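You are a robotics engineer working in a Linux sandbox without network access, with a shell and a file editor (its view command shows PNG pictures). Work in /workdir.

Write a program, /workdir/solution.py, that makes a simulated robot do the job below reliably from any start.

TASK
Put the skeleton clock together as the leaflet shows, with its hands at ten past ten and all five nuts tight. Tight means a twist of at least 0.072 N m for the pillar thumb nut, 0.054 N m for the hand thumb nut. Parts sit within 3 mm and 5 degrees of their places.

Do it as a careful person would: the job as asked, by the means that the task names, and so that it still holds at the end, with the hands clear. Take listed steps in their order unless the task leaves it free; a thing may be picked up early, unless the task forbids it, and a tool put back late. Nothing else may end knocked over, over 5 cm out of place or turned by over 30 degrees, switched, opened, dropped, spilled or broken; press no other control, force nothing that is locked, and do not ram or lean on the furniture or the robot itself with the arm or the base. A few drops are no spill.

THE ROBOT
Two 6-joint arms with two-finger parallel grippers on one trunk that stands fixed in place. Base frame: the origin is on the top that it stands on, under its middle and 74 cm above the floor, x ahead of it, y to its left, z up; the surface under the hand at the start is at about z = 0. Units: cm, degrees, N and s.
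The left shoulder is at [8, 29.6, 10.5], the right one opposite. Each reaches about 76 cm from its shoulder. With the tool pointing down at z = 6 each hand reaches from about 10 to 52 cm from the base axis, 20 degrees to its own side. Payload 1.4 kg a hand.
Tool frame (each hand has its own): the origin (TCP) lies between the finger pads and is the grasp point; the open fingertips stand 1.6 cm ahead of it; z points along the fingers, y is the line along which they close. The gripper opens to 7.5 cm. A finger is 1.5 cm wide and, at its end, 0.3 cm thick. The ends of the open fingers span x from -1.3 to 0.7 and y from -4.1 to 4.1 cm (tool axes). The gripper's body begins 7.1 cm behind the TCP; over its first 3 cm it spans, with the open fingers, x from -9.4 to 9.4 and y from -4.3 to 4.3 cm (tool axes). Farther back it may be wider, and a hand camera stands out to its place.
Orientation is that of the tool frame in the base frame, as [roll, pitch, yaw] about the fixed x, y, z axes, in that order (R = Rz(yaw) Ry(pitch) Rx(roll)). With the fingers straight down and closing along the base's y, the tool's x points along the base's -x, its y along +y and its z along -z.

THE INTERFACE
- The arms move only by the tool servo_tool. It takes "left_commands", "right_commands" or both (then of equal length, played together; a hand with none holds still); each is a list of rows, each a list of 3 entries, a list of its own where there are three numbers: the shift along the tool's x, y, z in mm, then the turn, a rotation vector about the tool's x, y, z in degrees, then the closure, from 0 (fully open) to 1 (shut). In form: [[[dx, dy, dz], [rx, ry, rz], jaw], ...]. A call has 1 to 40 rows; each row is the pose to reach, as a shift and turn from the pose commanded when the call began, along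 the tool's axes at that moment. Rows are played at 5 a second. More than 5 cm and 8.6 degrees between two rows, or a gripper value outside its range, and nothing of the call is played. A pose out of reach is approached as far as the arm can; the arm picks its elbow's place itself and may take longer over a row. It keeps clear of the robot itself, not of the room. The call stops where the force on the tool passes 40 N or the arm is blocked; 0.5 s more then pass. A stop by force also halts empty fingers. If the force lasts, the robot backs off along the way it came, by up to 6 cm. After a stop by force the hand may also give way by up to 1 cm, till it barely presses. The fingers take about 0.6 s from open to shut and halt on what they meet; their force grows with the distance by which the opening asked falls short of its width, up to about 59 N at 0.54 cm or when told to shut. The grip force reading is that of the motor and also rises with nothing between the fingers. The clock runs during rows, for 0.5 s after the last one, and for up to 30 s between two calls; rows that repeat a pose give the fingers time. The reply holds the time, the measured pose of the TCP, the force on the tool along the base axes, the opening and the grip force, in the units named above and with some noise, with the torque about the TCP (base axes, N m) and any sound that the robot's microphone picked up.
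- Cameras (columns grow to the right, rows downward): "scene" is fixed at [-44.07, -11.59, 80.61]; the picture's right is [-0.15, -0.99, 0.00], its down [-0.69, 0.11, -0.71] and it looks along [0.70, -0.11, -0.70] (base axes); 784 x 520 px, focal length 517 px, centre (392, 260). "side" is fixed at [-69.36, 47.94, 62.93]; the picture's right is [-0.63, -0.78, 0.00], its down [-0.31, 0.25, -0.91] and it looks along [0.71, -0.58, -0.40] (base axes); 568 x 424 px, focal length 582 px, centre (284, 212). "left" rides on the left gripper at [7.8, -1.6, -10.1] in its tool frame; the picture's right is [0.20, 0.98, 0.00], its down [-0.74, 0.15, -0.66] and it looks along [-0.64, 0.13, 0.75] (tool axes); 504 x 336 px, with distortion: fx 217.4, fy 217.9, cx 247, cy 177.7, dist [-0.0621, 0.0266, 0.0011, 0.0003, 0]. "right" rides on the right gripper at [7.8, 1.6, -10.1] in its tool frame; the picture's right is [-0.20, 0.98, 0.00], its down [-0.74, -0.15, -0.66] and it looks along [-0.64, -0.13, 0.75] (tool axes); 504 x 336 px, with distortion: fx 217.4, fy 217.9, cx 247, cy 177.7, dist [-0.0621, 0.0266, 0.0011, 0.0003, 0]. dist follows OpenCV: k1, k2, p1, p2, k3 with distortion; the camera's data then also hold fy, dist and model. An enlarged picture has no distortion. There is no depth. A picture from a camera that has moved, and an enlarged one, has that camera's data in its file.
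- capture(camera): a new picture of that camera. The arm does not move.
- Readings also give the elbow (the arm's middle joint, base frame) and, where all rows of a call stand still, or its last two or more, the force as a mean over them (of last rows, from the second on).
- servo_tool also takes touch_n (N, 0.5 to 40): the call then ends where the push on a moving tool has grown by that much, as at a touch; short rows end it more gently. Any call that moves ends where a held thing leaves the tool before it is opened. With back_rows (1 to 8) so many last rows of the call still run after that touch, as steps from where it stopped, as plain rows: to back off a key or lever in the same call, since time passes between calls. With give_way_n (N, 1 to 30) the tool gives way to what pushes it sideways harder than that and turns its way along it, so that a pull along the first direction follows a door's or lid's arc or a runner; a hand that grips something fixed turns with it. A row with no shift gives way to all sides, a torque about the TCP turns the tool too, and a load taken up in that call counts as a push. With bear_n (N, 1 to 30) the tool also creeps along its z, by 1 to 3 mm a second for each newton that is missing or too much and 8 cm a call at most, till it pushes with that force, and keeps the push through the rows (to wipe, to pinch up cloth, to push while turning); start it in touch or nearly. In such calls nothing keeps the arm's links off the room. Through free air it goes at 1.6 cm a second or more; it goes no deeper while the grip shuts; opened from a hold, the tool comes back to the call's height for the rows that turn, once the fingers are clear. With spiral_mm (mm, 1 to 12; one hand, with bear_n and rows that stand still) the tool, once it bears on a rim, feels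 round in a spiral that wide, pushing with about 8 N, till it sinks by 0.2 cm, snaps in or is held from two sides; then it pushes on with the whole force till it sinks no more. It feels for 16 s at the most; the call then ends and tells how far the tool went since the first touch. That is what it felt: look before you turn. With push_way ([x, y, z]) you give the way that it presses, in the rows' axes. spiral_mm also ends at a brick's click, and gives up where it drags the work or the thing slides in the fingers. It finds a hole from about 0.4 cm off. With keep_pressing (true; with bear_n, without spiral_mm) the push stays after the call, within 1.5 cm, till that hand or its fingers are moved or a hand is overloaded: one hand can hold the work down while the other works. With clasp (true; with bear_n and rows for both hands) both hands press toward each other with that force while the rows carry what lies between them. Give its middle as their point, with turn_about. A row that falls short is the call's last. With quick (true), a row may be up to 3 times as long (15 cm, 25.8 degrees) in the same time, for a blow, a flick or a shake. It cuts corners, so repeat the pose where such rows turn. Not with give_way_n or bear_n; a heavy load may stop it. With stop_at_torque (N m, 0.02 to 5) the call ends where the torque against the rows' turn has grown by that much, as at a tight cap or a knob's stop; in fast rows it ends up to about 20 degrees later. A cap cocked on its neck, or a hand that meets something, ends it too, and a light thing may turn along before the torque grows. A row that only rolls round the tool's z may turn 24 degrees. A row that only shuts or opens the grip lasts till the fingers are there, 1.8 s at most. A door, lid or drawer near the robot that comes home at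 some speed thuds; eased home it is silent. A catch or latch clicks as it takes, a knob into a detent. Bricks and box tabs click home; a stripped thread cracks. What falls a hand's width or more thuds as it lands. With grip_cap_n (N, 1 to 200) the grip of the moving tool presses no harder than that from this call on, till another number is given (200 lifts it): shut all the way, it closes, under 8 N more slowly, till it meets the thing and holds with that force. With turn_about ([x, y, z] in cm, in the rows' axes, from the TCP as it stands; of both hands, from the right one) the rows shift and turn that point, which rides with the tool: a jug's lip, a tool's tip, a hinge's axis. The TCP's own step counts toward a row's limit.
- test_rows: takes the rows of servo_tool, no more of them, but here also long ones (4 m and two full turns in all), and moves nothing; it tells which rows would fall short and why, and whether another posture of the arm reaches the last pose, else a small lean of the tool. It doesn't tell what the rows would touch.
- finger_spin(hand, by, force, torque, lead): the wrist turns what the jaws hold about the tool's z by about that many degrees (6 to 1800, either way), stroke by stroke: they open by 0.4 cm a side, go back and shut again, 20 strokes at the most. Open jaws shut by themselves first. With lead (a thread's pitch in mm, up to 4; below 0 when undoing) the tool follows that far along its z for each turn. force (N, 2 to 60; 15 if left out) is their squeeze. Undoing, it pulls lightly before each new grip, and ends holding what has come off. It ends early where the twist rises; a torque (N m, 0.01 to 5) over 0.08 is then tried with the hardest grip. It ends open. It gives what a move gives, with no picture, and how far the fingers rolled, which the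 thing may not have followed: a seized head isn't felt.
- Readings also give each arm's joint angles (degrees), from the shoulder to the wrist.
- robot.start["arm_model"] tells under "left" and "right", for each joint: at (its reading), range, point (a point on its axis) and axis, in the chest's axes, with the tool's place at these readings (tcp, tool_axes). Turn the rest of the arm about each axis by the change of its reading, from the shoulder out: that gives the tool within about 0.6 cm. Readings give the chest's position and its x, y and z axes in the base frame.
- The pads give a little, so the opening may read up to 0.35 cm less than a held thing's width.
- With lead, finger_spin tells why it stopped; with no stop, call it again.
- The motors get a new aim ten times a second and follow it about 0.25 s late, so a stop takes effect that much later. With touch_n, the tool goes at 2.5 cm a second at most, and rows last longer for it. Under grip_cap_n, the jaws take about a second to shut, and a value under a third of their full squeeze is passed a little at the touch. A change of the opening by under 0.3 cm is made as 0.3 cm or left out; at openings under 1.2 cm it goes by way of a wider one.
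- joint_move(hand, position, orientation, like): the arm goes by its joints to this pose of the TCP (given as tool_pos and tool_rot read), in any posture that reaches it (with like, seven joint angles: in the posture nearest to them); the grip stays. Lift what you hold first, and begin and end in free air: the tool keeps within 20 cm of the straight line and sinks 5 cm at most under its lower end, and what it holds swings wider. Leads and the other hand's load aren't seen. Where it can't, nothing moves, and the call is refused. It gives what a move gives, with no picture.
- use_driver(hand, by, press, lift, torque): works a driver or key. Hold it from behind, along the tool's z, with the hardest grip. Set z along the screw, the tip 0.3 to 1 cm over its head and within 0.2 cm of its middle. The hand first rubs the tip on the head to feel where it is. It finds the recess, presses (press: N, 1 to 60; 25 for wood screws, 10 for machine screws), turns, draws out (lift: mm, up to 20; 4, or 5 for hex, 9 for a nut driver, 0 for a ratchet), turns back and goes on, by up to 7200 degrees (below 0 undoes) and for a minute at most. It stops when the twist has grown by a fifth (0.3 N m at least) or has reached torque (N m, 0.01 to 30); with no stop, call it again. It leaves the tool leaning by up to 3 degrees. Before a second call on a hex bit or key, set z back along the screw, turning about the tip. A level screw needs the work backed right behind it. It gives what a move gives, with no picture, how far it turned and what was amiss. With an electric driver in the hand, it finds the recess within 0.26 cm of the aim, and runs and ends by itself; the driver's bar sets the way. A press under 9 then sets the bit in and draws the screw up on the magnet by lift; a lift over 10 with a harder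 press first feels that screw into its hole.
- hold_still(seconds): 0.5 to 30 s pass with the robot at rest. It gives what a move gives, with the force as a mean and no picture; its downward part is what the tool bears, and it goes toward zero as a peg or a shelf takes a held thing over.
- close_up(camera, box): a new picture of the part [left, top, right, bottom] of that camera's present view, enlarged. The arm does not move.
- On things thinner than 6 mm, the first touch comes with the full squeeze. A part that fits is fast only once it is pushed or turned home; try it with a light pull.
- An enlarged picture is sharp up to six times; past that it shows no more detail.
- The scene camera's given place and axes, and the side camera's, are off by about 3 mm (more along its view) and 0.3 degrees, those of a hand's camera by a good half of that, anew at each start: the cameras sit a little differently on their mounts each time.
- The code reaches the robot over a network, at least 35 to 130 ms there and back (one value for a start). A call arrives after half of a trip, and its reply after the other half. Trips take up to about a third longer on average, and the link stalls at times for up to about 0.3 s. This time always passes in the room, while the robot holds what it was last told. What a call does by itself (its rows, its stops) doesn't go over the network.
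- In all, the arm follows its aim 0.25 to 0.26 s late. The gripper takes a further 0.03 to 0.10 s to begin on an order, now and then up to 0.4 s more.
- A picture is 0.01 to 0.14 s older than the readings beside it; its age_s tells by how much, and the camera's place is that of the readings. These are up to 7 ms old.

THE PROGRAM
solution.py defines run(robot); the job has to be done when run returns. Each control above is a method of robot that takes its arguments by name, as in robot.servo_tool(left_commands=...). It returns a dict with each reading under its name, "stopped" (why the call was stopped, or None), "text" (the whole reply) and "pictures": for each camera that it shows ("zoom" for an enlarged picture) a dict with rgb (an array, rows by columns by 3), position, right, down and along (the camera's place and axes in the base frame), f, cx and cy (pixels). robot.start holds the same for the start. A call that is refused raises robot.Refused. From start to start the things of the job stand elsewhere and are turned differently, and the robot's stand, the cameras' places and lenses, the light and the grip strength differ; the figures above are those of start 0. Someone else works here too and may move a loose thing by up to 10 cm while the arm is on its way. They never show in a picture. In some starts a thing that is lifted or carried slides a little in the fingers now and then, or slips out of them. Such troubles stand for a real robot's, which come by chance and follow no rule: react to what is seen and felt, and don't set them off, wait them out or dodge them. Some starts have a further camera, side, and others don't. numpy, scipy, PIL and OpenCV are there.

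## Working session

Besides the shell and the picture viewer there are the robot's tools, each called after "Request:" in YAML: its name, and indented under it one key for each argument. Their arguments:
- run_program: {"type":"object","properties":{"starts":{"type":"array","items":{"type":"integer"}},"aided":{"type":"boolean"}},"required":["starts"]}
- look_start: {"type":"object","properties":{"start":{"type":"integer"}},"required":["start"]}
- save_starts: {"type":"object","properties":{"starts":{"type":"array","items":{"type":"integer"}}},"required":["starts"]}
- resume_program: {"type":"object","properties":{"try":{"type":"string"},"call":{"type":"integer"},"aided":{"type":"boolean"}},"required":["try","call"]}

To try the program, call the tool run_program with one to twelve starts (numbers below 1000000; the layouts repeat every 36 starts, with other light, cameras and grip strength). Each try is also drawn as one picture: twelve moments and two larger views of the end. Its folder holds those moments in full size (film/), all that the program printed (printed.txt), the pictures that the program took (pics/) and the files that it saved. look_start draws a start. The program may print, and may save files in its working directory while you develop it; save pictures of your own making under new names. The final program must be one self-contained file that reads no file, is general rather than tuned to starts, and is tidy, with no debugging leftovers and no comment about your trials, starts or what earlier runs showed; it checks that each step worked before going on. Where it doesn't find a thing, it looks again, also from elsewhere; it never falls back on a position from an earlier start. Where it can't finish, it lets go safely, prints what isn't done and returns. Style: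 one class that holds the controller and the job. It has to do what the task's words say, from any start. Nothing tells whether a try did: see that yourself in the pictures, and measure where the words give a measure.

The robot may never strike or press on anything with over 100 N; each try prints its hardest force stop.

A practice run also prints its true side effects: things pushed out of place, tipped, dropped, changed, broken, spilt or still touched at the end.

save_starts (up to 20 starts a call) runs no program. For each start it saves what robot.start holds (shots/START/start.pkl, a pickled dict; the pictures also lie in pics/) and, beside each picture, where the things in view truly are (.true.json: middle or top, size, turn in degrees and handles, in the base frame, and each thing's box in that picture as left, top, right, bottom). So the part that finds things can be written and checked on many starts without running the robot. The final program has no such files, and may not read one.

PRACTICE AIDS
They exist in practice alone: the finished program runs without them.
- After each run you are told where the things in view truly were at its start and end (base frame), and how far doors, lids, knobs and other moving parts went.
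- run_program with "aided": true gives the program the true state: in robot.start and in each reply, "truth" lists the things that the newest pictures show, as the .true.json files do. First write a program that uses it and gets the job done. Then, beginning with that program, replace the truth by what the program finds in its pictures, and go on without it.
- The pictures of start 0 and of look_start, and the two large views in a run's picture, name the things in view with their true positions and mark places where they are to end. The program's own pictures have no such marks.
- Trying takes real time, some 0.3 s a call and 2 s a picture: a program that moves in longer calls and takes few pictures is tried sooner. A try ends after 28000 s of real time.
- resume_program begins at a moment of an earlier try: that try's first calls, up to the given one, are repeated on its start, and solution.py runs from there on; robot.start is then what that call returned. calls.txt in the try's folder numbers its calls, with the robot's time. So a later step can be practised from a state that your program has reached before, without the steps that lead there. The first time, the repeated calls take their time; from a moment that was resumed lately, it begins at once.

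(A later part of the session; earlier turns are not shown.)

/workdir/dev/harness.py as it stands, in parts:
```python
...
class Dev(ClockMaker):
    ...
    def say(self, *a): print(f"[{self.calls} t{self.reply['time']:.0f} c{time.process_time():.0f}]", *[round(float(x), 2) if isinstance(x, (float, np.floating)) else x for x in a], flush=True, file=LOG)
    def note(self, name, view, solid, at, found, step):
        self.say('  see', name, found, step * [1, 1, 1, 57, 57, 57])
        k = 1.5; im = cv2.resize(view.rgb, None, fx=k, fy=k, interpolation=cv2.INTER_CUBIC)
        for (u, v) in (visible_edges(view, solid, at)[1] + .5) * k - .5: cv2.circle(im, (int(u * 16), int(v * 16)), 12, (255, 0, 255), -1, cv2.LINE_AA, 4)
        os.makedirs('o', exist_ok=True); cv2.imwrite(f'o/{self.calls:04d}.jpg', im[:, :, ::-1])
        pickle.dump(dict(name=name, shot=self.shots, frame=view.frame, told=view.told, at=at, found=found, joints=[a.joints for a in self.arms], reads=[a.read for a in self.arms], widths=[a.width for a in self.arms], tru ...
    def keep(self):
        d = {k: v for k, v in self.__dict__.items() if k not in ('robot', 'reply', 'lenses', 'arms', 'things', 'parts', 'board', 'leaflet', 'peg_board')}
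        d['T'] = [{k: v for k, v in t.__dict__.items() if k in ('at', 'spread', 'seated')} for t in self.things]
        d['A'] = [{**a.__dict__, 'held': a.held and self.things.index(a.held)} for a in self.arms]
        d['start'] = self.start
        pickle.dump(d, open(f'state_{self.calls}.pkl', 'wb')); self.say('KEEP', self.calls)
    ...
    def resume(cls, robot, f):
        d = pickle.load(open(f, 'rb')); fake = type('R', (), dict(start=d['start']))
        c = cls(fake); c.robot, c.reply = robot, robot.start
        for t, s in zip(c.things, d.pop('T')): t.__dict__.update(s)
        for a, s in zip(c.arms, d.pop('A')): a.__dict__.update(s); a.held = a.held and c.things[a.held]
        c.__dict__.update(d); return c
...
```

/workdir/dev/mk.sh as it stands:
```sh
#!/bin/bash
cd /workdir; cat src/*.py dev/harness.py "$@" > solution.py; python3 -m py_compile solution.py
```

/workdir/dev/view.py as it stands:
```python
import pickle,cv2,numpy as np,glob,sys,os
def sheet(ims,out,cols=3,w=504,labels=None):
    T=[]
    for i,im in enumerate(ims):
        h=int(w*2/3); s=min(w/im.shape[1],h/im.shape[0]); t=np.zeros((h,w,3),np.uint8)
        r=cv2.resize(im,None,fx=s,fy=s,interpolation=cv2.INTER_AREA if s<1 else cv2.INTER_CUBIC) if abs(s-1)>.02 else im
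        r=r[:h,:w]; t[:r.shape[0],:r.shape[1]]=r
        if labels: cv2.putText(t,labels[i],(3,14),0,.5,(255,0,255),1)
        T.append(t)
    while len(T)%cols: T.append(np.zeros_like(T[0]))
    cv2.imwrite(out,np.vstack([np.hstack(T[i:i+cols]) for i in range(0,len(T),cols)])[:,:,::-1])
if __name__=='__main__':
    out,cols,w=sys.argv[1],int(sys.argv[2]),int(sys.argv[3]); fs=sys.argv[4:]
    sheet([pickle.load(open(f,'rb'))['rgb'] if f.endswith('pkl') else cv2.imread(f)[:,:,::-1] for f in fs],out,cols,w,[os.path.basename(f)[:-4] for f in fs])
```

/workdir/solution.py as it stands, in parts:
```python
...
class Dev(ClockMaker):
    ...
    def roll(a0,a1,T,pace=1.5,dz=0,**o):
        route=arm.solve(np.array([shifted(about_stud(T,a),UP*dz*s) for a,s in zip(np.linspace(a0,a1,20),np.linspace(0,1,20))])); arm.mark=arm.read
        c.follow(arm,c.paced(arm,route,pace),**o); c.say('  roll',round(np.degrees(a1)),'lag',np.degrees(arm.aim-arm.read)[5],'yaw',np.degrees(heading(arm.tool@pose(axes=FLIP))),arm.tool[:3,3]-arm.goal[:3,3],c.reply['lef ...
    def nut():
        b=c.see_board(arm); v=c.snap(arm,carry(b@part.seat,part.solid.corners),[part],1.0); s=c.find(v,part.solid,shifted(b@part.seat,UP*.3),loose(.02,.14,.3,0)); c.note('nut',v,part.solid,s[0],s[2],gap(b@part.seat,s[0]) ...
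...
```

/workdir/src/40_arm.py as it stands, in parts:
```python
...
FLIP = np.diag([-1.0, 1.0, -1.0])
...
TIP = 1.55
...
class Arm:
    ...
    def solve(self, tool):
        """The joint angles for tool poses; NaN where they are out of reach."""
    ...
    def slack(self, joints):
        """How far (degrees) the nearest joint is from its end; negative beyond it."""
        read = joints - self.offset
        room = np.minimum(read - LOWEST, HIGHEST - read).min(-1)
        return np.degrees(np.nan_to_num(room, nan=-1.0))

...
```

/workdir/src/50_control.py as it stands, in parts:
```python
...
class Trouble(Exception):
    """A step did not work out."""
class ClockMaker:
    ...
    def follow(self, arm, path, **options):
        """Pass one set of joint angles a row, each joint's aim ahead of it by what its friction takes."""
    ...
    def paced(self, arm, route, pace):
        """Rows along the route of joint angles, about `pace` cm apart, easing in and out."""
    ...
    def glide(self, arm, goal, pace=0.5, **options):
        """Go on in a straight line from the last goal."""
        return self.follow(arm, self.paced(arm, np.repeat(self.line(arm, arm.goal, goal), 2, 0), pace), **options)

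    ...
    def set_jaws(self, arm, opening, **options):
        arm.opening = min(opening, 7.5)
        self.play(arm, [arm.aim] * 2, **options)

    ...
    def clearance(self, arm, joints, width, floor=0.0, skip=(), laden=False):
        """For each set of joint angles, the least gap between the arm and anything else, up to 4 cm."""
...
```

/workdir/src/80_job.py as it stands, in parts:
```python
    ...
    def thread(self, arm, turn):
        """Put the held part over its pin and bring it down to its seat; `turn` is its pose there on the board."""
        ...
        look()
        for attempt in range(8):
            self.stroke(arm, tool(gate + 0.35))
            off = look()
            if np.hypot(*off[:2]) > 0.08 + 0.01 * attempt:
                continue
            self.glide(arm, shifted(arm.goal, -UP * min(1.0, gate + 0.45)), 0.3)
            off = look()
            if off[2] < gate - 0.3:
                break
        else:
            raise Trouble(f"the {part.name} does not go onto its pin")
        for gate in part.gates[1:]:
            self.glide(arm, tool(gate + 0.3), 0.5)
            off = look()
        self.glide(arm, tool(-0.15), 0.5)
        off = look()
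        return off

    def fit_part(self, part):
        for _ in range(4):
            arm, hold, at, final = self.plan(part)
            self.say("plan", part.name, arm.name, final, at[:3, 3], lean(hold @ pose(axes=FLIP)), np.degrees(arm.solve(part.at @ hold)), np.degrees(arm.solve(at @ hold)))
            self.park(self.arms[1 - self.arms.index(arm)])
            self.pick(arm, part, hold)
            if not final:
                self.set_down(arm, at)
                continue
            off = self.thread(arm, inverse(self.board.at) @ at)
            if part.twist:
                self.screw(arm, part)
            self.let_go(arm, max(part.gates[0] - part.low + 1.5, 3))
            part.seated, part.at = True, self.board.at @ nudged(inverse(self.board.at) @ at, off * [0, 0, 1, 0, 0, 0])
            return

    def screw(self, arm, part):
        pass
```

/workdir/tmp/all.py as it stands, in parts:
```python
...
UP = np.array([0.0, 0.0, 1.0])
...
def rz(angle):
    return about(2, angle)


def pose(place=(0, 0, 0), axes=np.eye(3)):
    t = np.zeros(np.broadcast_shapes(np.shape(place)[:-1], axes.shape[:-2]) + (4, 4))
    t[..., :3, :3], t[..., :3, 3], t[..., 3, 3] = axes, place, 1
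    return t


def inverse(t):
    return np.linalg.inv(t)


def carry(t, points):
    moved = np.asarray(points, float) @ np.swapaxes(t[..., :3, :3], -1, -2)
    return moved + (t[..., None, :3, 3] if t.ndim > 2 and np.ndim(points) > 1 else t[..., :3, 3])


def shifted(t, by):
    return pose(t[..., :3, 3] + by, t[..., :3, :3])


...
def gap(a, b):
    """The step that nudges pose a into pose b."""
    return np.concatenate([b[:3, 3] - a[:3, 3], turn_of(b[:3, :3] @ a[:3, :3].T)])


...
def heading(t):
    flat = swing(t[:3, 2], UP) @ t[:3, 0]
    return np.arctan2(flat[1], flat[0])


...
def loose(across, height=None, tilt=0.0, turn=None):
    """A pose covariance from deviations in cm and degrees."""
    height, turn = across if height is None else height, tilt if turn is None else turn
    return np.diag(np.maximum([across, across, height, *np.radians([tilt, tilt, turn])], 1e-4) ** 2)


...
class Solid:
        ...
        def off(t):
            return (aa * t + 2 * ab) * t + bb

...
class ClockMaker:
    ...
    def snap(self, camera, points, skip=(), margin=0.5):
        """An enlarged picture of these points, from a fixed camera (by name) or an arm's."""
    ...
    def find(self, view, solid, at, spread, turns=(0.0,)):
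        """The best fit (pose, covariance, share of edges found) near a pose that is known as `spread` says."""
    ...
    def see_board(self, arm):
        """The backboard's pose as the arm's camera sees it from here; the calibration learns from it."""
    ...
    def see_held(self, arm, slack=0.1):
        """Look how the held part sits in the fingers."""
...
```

```bash
cd /workdir && f=$(ls -d runs/* | tail -1)/log.txt; grep -v "see board\|roll 120" $f | cut -c1-300
```

```text
[243 t364 c0]   roll -100 lag -1.09 yaw -170.22 [ 0.04 -0.17  0.43] [1.0, -0.7, 3.5] [0.01, 0.05, 0.02] 1.39 32.0
[247 t382 c0]   roll -100 lag -0.95 yaw -170.34 [-0.07 -0.23  0.17] [1.1, -1.2, 1.7] [0.03, 0.01, 0.05] 1.48 4.7
[251 t399 c0]   roll -100 lag -0.67 yaw -170.54 [-0.04 -0.22  0.19] [-0.2, -1.8, 2.0] [0.02, 0.03, 0.05] 1.48 5.3
[255 t417 c1]   roll -100 lag -0.55 yaw -170.64 [-0.06 -0.2   0.19] [1.5, -1.8, 0.4] [0.0, 0.05, 0.04] 1.48 6.0
[259 t434 c1]   roll -100 lag -0.86 yaw -170.44 [-0.07 -0.23  0.16] [0.1, 0.3, 1.6] [-0.01, 0.03, 0.02] 1.48 5.3
[263 t452 c1]   roll -100 lag -0.48 yaw -170.64 [-0.03 -0.18  0.14] [0.4, -2.0, 2.3] [0.06, 0.04, 0.03] 1.48 5.4
[267 t469 c1]   roll -100 lag -0.46 yaw -170.64 [-0.01 -0.18  0.13] [0.3, -1.3, 1.8] [0.02, 0.02, 0.03] 1.48 5.6
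[271 t487 c1]   roll -100 lag -0.6 yaw -170.64 [-0.12 -0.2   0.19] [0.1, -1.6, 1.5] [0.01, 0.04, 0.03] 1.48 5.6
[275 t495 c1]   see nut 0.58 [ 0.04 -0.03  0.15 -0.03  0.04  0.  ]
[277 t505 c1]   roll -100 lag -0.71 yaw -170.47 [ 0.01 -0.24  0.2 ] [1.0, -1.4, 1.2] [-0.01, 0.02, 0.03] 1.48 6.4
[281 t513 c1]   see nut 0.56 [-0.   -0.04  0.12 -0.06 -0.07  0.  ]
[283 t523 c1]   roll -100 lag -0.63 yaw -170.47 [-0.01 -0.24  0.19] [0.6, -2.8, 1.7] [-0.08, 0.02, 0.04] 1.48 5.8
[287 t531 c1]   see nut 0.61 [ 0.02 -0.02  0.03  0.05  0.08 -0.  ]
[289 t541 c2]   roll -100 lag -0.9 yaw -170.24 [ 0.19 -0.22  0.17] [0.1, -1.7, 0.8] [0.0, 0.01, 0.08] 1.54 6.1
[291 t546 c2]   roll 20 lag 0.85 yaw -50.98 [-0.08 -0.08  0.04] [-1.6, 1.8, -1.0] [0.01, -0.04, -0.03] 3.04 0.1
[292 t548 c2]   roll 0 lag -0.42 yaw -70.69 [ 0.17 -0.02  0.  ] [1.5, -2.6, 0.3] [0.01, 0.02, 0.04] 3.04 0.0
[294 t548 c2]   see nut 0.53 [-0.02  0.01  0.06 -0.02 -0.11  0.  ]
[294 t548 c2] KEEP 294
[296 t552 c2]   roll -1 lag -1.05 yaw -71.2 [-0.05  0.01 -0.02] [0.2, -0.3, 2.6] [-0.06, 0.16, 0.14] 1.42 31.0
[297 t553 c2]   roll -2 lag -1.22 yaw -71.99 [-0.04 -0.09 -0.  ] [1.1, -0.9, 0.9] [0.03, 0.05, 0.12] 1.42 31.5
[298 t554 c2]   roll -3 lag -1.29 yaw -72.99 [-0.07  0.    0.01] [2.1, -3.1, 0.3] [-0.01, 0.21, 0.16] 1.42 31.2
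[299 t556 c2]   roll -4 lag -1.22 yaw -73.99 [-0.04 -0.08 -0.02] [1.1, -1.5, 0.6] [-0.09, 0.04, 0.15] 1.42 31.6
[300 t557 c2]   roll -5 lag -1.19 yaw -75.08 [-0.06 -0.08 -0.03] [2.0, -2.5, 1.1] [-0.02, 0.26, 0.15] 1.42 31.0
[301 t558 c2]   roll -6 lag -1.16 yaw -75.98 [-0.04 -0.08 -0.02] [0.9, -2.0, -0.9] [0.0, 0.1, 0.14] 1.42 31.5
[302 t560 c2]   roll -8 lag -1.35 yaw -77.78 [-0.04 -0.07 -0.02] [2.3, -2.7, 0.1] [0.04, 0.14, 0.15] 1.42 31.2
[303 t561 c2]   roll -10 lag -1.28 yaw -79.87 [-0.03  0.02  0.01] [2.1, -2.2, 2.3] [0.01, 0.18, 0.18] 1.42 31.3
[304 t563 c2]   roll -12 lag -1.57 yaw -81.57 [-0.02 -0.11 -0.  ] [2.6, -2.3, 1.1] [0.01, 0.11, 0.17] 1.42 31.2
[305 t564 c2]   roll -15 lag -1.66 yaw -84.36 [-0.   -0.11  0.  ] [0.4, -2.5, 0.6] [-0.01, 0.05, 0.18] 1.42 31.9
[306 t565 c2]   roll -18 lag -1.92 yaw -87.15 [-0.01 -0.1   0.01] [-0.2, -1.3, -0.2] [-0.09, 0.04, 0.23] 1.42 31.0
[307 t567 c2]   roll -22 lag -1.94 yaw -91.05 [ 0.01 -0.12  0.01] [1.5, -1.4, 1.3] [0.08, 0.12, 0.24] 1.42 31.6
[308 t568 c2]   roll -26 lag -2.16 yaw -94.84 [ 0.01 -0.1   0.  ] [0.0, -0.4, -0.2] [-0.03, 0.12, 0.28] 1.42 31.9
[309 t570 c2]   roll -31 lag -2.17 yaw -99.83 [ 0.02 -0.09  0.01] [-0.1, -1.6, 0.6] [-0.05, 0.11, 0.25] 1.45 33.7
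[310 t571 c2]   roll -36 lag -1.75 yaw -105.23 [ 0.05 -0.09  0.  ] [2.0, -2.7, 0.4] [-0.06, 0.11, 0.24] 1.48 35.2
[313 t572 c2]   see nut 0.57 [ 0.01  0.02 -0.01 -0.13  0.   -0.  ]
```

```bash
cd /workdir
python3 - <<'E'
p='src/80_job.py'; s=open(p).read()
s=s[:s.index("    def screw(self")]+'''    def roll(self, arm, tool, first, last, pace):
        """Roll the upright tool about its own axis between two turns from that pose."""
        route = arm.solve(tool @ pose(axes=rz(np.linspace(first, last, 24))))
        arm.mark = arm.read
        if not self.follow(arm, self.paced(arm, [arm.joints, *route[1:]], pace)):
            raise Trouble("the arm was stopped while it turned a nut")

    def twist(self, arm):
        """The torque against a roll, beyond friction: by the wrist's lag and by the reading, whichever is less."""
        lag = np.degrees(arm.read - arm.aim)[5]
        return min(0.115 * (lag - 0.65), self.reply[arm.name + "_moment"][2] - 0.02)

    def screw(self, arm, nut):
        """Run the nut down with a light grip that slips when it is home, then tighten it by feel."""
        arm.held, turns = None, np.radians(np.arange(-230, 231, 5))
        yaw = heading(arm.goal @ pose(axes=FLIP))

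        def tool(board):
            return pose(carry(board @ nut.seat, UP * (0.35 + TIP)), rz(yaw) @ FLIP)

        joints = arm.solve(tool(self.board.at) @ pose(axes=rz(turns)))
        free = (arm.slack(joints) > 2) & (np.abs(joints[:, 5] - arm.joints[5] + turns) < 1.5)
        free[free] = self.clearance(arm, joints[free], nut.width + 1.4, skip=[nut]) > 0.1
        now = len(turns) // 2
        first, last = turns[now + 1 - np.argmin([*free[now::-1], False])], turns[now - 1 + np.argmin([*free[now:], False])]
        self.say("span", np.degrees([first, last]))
        if last - first < 0.6:
            raise Trouble(f"no room to turn the {nut.name}")
        self.set_jaws(arm, 0.0, grip_cap_n=12)
        self.roll(arm, arm.goal, 0, last, 2.5)
        left = 2 * np.pi * 1.2
        for _ in range(int(np.radians(3600) / (last - first))):
            self.set_jaws(arm, nut.width + 1.4)
            self.roll(arm, tool(self.board.at), last, first, 3.8)
            board = self.see_board(arm)
            height = self.see_seated(arm, nut, board, 0.3)[2]
            if left < 0:
                self.roll(arm, tool(board), first, first + 0.1, 2.0)
                self.set_jaws(arm, 0.0, grip_cap_n=35)
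                steps = np.arange(first + 0.1, min(last, first + 1.2), np.radians(4))
                for a, b in zip(steps, steps[1:]):
                    self.roll(arm, tool(board), a, b, 2.0)
                    self.say("twist", self.twist(arm), np.degrees(arm.read - arm.aim)[5], self.reply[arm.name + "_moment"][2])
                    if self.twist(arm) > 1.4 * nut.twist + 0.02:
                        arm.held = nut
                        return
                self.set_jaws(arm, nut.width + 1.4)
                self.roll(arm, tool(board), b, first, 3.8)
            self.set_jaws(arm, 0.0, grip_cap_n=8)
            self.roll(arm, tool(board), first, last, 3.5)
            self.say("stroke", height, self.twist(arm))
            left -= (last - first) * (height < 0.1)
        raise Trouble(f"the {nut.name} does not get tight")

    def see_seated(self, arm, part, board, height=0.0):
        """How far the part on its pin is from its seat, in the board's axes."""
        view = self.snap(arm, carry(board @ part.seat, part.solid.corners), [part], 0.8)
        seen, _, found = self.find(view, part.solid, shifted(board @ part.seat, UP * height), loose(0.03, 0.16, 0.5, 3 * part.keyed))
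        self.note("seated", view, part.solid, seen, found, gap(board @ part.seat, seen))
        return gap(part.seat, inverse(board) @ seen)
'''
s=s.replace('''            off = self.thread(arm, inverse(self.board.at) @ at)
''','''            off = self.thread(arm, inverse(self.board.at) @ at)
''').replace('''        for gate in part.gates[1:]:
''','''        if part.twist:
            return off * 0
        for gate in part.gates[1:]:
''').replace("if off[2] < gate - 0.3:","if off[2] < gate - (0.15 if part.twist else 0.3):")
open(p,'w').write(s)
E
cat > dev/p2.py <<'E'
@guard
def run(robot):
    c=Dev.resume(robot,'/workdir/runs/019_start4/state_207.pkl')
    lg=c.let_go
    def let_go(arm,rise):
        p=arm.held; on=np.linalg.norm((p.at-c.board.at)[:2,3])<5
        if on:
            c.glide(arm,shifted(arm.goal,-UP*.5)); b=c.see_board(arm); c.see_held(arm,.1); c.say('pressed',gap(p.seat,inverse(b)@p.at)[:3],c.reply[arm.name+'_ft_force'])
            c.glide(arm,shifted(arm.goal,UP*.4))
        lg(arm,rise)
        if on: c.see_seated(arm,p,c.see_board(arm))
    c.let_go=let_go
    for p in c.parts[10:16]:
        c.keep(); c.fit_part(p)
E
dev/mk.sh dev/p2.py
```

```text
(no output)
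```

Request:
resume_program:
  try: "019_start4"
  call: 207

```text
start 4: the program ran to its end; ended at 308 s after 0 calls; force stops 0; side effects: none; picture: runs/023_start4/film.png
truly, at the start (base frame, cm): clock backboard middle [22.0, 1.1, 6.3], turned -85.0 degrees; mainspring barrel middle [17.6, 23.5, 1.4], turned 2.0 degrees; large clock wheel middle [17.7, 34.1, 1.8], turned 136.0 degrees; copper clock wheel middle [22.8, 15.9, 2.9], turned -172.0 degrees; escape wheel middle [37.6, 7.9, 2.2], turned 157.0 degrees; clock anchor middle [31.4, 44.6, 2.2], turned -6.0 degrees; clock front plate middle [23.8, -19.0, 1.2], turned -105.0 degrees; cannon pinion middle [45.9, 30.6, 1.4], turned -44.0 degrees; minute wheel middle [48.1, 21.0, 0.7], turned -175.0 degrees; hour wheel middle [51.8, 36.9, 1.1], turned -134.0 degrees; clock dial middle [22.1, -37.6, 1.3], turned -99.0 degrees; hour hand middle [51.5, -23.2, 0.4], turned 25.0 degrees; minute hand middle [34.7, -39.8, 0.4], turned 111.0 degrees; pillar thumb nut middle [38.2, 1.0, 0.5], turned 172.0 degrees; pillar thumb nut middle [47.0, -1.6, 0.5], turned -151.0 degrees; pillar thumb nut middle [36.2, -29.4, 0.5], turned -34.0 degrees
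truly, at the end (base frame, cm): clock backboard middle [22.0, 1.1, 6.3], turned -85.0 degrees; mainspring barrel middle [20.9, 4.3, 4.0], turned -86.0 degrees; large clock wheel middle [22.0, 1.1, 4.4], turned 16.0 degrees; copper clock wheel middle [23.6, -1.5, 4.5], turned 149.0 degrees; escape wheel middle [25.4, 0.5, 4.8], turned 155.0 degrees; clock anchor middle [25.2, 2.6, 4.8], turned -84.0 degrees; clock front plate middle [22.0, 1.0, 8.3], turned -85.0 degrees; cannon pinion middle [45.9, 30.6, 1.4], turned -44.0 degrees; minute wheel middle [48.1, 21.0, 0.7], turned -175.0 degrees; hour wheel middle [51.8, 36.9, 1.1], turned -134.0 degrees; clock dial middle [22.1, -37.6, 1.3], turned -99.0 degrees; hour hand middle [51.5, -23.2, 0.4], turned 25.0 degrees; minute hand middle [34.7, -39.8, 0.4], turned 111.0 degrees; pillar thumb nut middle [38.2, 1.0, 0.5], turned 172.0 degrees; pillar thumb nut middle [47.0, -1.6, 0.5], turned -151.0 degrees; pillar thumb nut middle [36.2, -29.4, 0.5], turned -34.0 degrees
FAILED AttributeError("Can't get local object 'run.<locals>.let_go'") ['run:1258', 'run:1323', 'keep:1282']
```

```bash
cd /workdir && f=$(ls -d runs/* | tail -1)/log.txt; grep -v "see board\|see held\|pick miss" $f | cut -c1-200
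```

```text
Traceback (most recent call last):
  File "solution.py", line 1258, in run
    try: f(robot); print('done')
         ~^^^^^^^
  File "solution.py", line 1323, in run
    c.keep(); c.fit_part(p)
    ~~~~~~^^
  File "solution.py", line 1282, in keep
    pickle.dump(d, open(f'state_{self.calls}.pkl', 'wb')); self.say('KEEP', self.calls)
    ~~~~~~~~~~~^^^^^^^^^^^^^^^^^^^^^^^^^^^^^^^^^^^^^^^^^^
AttributeError: Can't get local object 'run.<locals>.let_go'
```

```bash
cd /workdir && sed -i "s/if k not in ('robot', 'reply',/if not callable(v) and k not in ('robot', 'reply',/" dev/harness.py && dev/mk.sh dev/p2.py
```

```text
(no output)
```

Request:
resume_program:
  try: "019_start4"
  call: 207

```text
start 4: the program ran to its end; ended at 424 s after 93 calls; force stops 0; side effects: sc cannon is still touched; picture: runs/024_start4/film.png
truly, at the start (base frame, cm): clock backboard middle [22.0, 1.1, 6.3], turned -85.0 degrees; mainspring barrel middle [17.6, 23.5, 1.4], turned 2.0 degrees; large clock wheel middle [17.7, 34.1, 1.8], turned 136.0 degrees; copper clock wheel middle [22.8, 15.9, 2.9], turned -172.0 degrees; escape wheel middle [37.6, 7.9, 2.2], turned 157.0 degrees; clock anchor middle [31.4, 44.6, 2.2], turned -6.0 degrees; clock front plate middle [23.8, -19.0, 1.2], turned -105.0 degrees; cannon pinion middle [45.9, 30.6, 1.4], turned -44.0 degrees; minute wheel middle [48.1, 21.0, 0.7], turned -175.0 degrees; hour wheel middle [51.8, 36.9, 1.1], turned -134.0 degrees; clock dial middle [22.1, -37.6, 1.3], turned -99.0 degrees; hour hand middle [51.5, -23.2, 0.4], turned 25.0 degrees; minute hand middle [34.7, -39.8, 0.4], turned 111.0 degrees; pillar thumb nut middle [38.2, 1.0, 0.5], turned 172.0 degrees; pillar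 thumb nut middle [47.0, -1.6, 0.5], turned -151.0 degrees; pillar thumb nut middle [36.2, -29.4, 0.5], turned -34.0 degrees
truly, at the end (base frame, cm): clock backboard middle [22.0, 1.1, 6.3], turned -85.0 degrees; mainspring barrel middle [20.9, 4.3, 4.0], turned -86.0 degrees; large clock wheel middle [22.0, 1.1, 4.4], turned 16.0 degrees; copper clock wheel middle [23.6, -1.5, 4.5], turned 149.0 degrees; escape wheel middle [25.4, 0.5, 4.8], turned 155.0 degrees; clock anchor middle [25.2, 2.6, 4.8], turned -84.0 degrees; clock front plate middle [22.0, 1.0, 8.3], turned -85.0 degrees; cannon pinion middle [22.1, 1.1, 13.9], turned -100.0 degrees; minute wheel middle [20.8, -1.0, 9.0], turned 101.0 degrees; hour wheel middle [51.8, 36.9, 1.1], turned -134.0 degrees; clock dial middle [22.1, -37.6, 1.3], turned -99.0 degrees; hour hand middle [51.5, -23.2, 0.4], turned 25.0 degrees; minute hand middle [34.7, -39.8, 0.4], turned 111.0 degrees; pillar thumb nut middle [38.2, 1.0, 0.5], turned 172.0 degrees; pillar thumb nut middle [47.0, -1.6, 0.5], turned -151.0 degrees; pillar thumb nut middle [36.2, -29.4, 0.5], turned -34.0 degrees
FAILED Trouble('the cannon pinion does not go onto its pin') ['run:1323', 'fit_part:1184', 'thread:1165']
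```

```bash
cd /workdir && f=$(ls -d runs/* | tail -1)/log.txt; grep -v "see board\|see held\|pick miss" $f | cut -c1-200
```

```text
[207 t308 c0] KEEP 207
[207 t308 c1] plan minute wheel left True [22.02 -1.35  8.29] 16.0 [-12.09  32.22  -3.56 -44.65   0.58   2.01] [-62.33  13.03   4.09 -29.85  -9.86 -36.99]
[209 t312 c1]   see minute wheel 0.57 [ 1.31 -0.55 -0.28  0.46  0.03 -0.21]
[211 t316 c1]   see minute wheel 0.65 [ 0.04  0.01 -0.07  0.14  0.34 -0.03]
[213 t320 c1]   see minute wheel 0.67 [ 0.02  0.01 -0.02  0.06  0.14 -0.01]
[215 t323 c1]   see minute wheel 0.66 [ 0.01 -0.05 -0.    0.01  0.03 -0.05]
[217 t327 c1]   see minute wheel 0.67 [0.   0.04 0.   0.   0.04 0.03]
[218 t329 c1] width 0.96 32.0
[223 t337 c2] off [ 0.24  0.33  4.31  0.31 -0.68  0.42] [-0.5, 1.4, -2.3]
[226 t341 c2] off [-0.12 -0.27  1.4  -0.79  0.47 -0.36] [1.2, -1.8, 1.9]
[229 t344 c2] off [-0.05 -0.1   1.47 -0.12  0.   -0.53] [0.9, -2.2, 1.0]
[232 t348 c2] off [ 0.04  0.06  1.53 -0.1   0.06  0.19] [1.3, -3.4, 1.0]
[235 t350 c2] off [-0.05  0.01  0.58 -0.07  0.02  0.08] [1.2, -1.7, 1.6]
[238 t352 c3] off [0.   0.04 0.03 0.07 0.05 0.72] [-0.1, 0.0, 4.5]
[241 t354 c3] pressed [-0.01  0.04  0.04] [-0.1, -0.9, 9.4]
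[246 t359 c3]   see seated 0.65 [ 0.03  0.    0.03 -0.15 -0.07 -0.  ]
[246 t359 c3] KEEP 246
[246 t359 c3] plan cannon pinion left True [23.34  0.74  8.28] 16.0 [  0.86  24.71   4.88 -45.6    0.04   0.14] [-59.37   9.15   6.16 -31.28   0.97   3.64]
[248 t364 c4]   see cannon pinion 0.78 [ 1.33 -0.42 -0.14  0.8   0.1  -0.21]
[250 t368 c4]   see cannon pinion 0.81 [ 0.07 -0.08 -0.15  0.08  0.18 -0.12]
[252 t371 c4]   see cannon pinion 0.77 [ 0.05 -0.01 -0.05 -0.    0.03 -0.02]
[253 t374 c4] width 0.78 41.4
[258 t381 c4] off [ 0.18 -0.09  7.41 -0.56 -0.06  0.47] [-0.5, -0.3, -2.2]
[261 t384 c4] off [-0.06 -0.24  4.64 -0.    0.23 -0.28] [1.3, -2.6, 2.8]
[264 t388 c5] off [ 0.06  0.01  4.73  0.01 -0.16 -0.12] [2.2, -3.1, 0.5]
[267 t390 c5] off [-0.09 -0.07  4.33  0.19 -0.72  0.06] [0.4, -3.2, 4.3]
[270 t394 c5] off [ 0.1   0.05  4.6  -0.01  0.01 -0.12] [1.4, -2.7, 1.6]
[273 t398 c5] off [-0.07 -0.03  4.69  0.05  0.15  0.17] [1.0, -1.3, 1.1]
[276 t400 c5] off [-0.07 -0.02  4.36  0.28 -0.69  0.34] [0.2, -1.9, 2.8]
[279 t404 c5] off [ 0.01  0.05  4.71 -0.04 -0.13 -0.04] [1.5, -2.0, 2.1]
[282 t406 c6] off [-0.08  0.02  4.42  0.19 -0.72  0.34] [0.2, -2.0, 3.2]
[285 t410 c6] off [-0.06 -0.03  4.75 -0.02  0.01 -0.03] [1.6, -2.6, 1.5]
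[288 t412 c6] off [-0.16 -0.06  4.35  0.16 -0.66  0.19] [0.4, -2.8, 3.5]
[291 t416 c6] off [ 0.01 -0.    4.8   0.08 -0.06  0.09] [0.7, -3.2, 1.2]
[294 t418 c6] off [-0.08 -0.04  4.36  0.39 -0.73  0.27] [0.1, -2.4, 4.9]
[297 t422 c6] off [ 0.    0.01  4.74  0.11 -0.15  0.12] [2.0, -2.7, 1.5]
[300 t424 c6] off [-0.08 -0.03  4.37  0.37 -0.83  0.35] [-0.1, -2.5, 3.8]
Traceback (most recent call last):
  File "solution.py", line 1258, in run
    try: f(robot); print('done')
         ~^^^^^^^
  File "solution.py", line 1323, in run
    c.keep(); c.fit_part(p)
              ~~~~~~~~~~^^^
  File "solution.py", line 1184, in fit_part
    off = self.thread(arm, inverse(self.board.at) @ at)
  File "solution.py", line 1165, in thread
    raise Trouble(f"the {part.name} does not go onto its pin")
<run_path>.Trouble: the cannon pinion does not go onto its pin
```

```bash
cd /workdir && python3 dev/view.py tmp/a.png 3 560 runs/024_start4/o/0{238,252,296,297,300,246}.jpg
```

```text
(no output)
```

View /workdir/tmp/a.png

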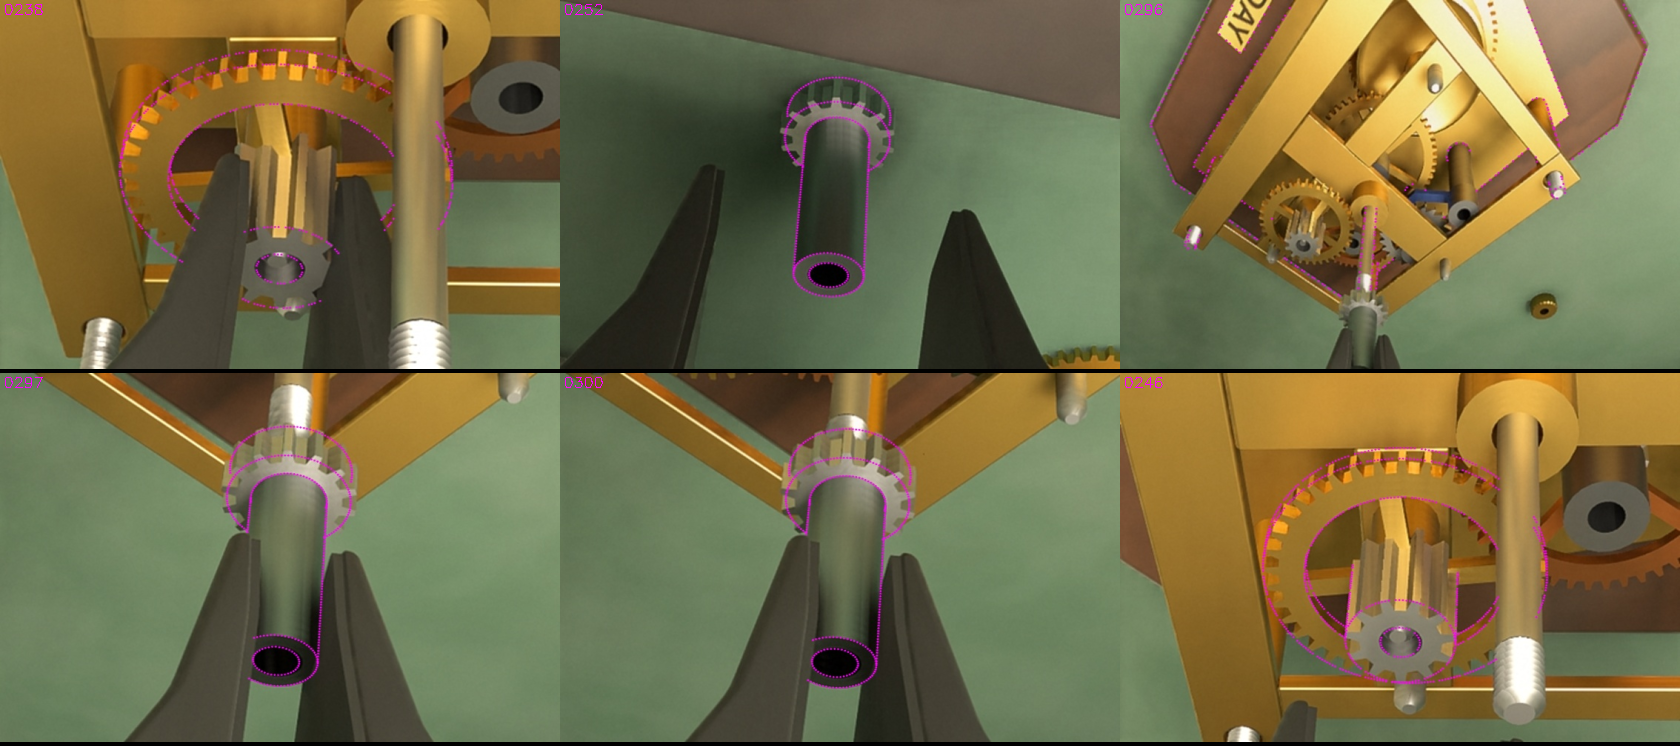

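```bash
cd /workdir; ls; ls src dev; wc -l src/*
```

```text
__pycache__
dev
pics
runs
shots
solution.py
src
start0
tmp
dev:
base.py
e1.py
e2.py
e3.py
e4.py
e5.py
e6.py
e7.py
e8.py
harness.py
lib.py
mk.sh
p1.py
p2.py
view.py

src:
10_geom.py
20_vision.py
30_shapes.py
40_arm.py
50_control.py
60_look.py
70_plan.py
80_job.py
  109 src/10_geom.py
  303 src/20_vision.py
  132 src/30_shapes.py
  114 src/40_arm.py
  208 src/50_control.py
  138 src/60_look.py
   87 src/70_plan.py
  159 src/80_job.py
 1250 total
```

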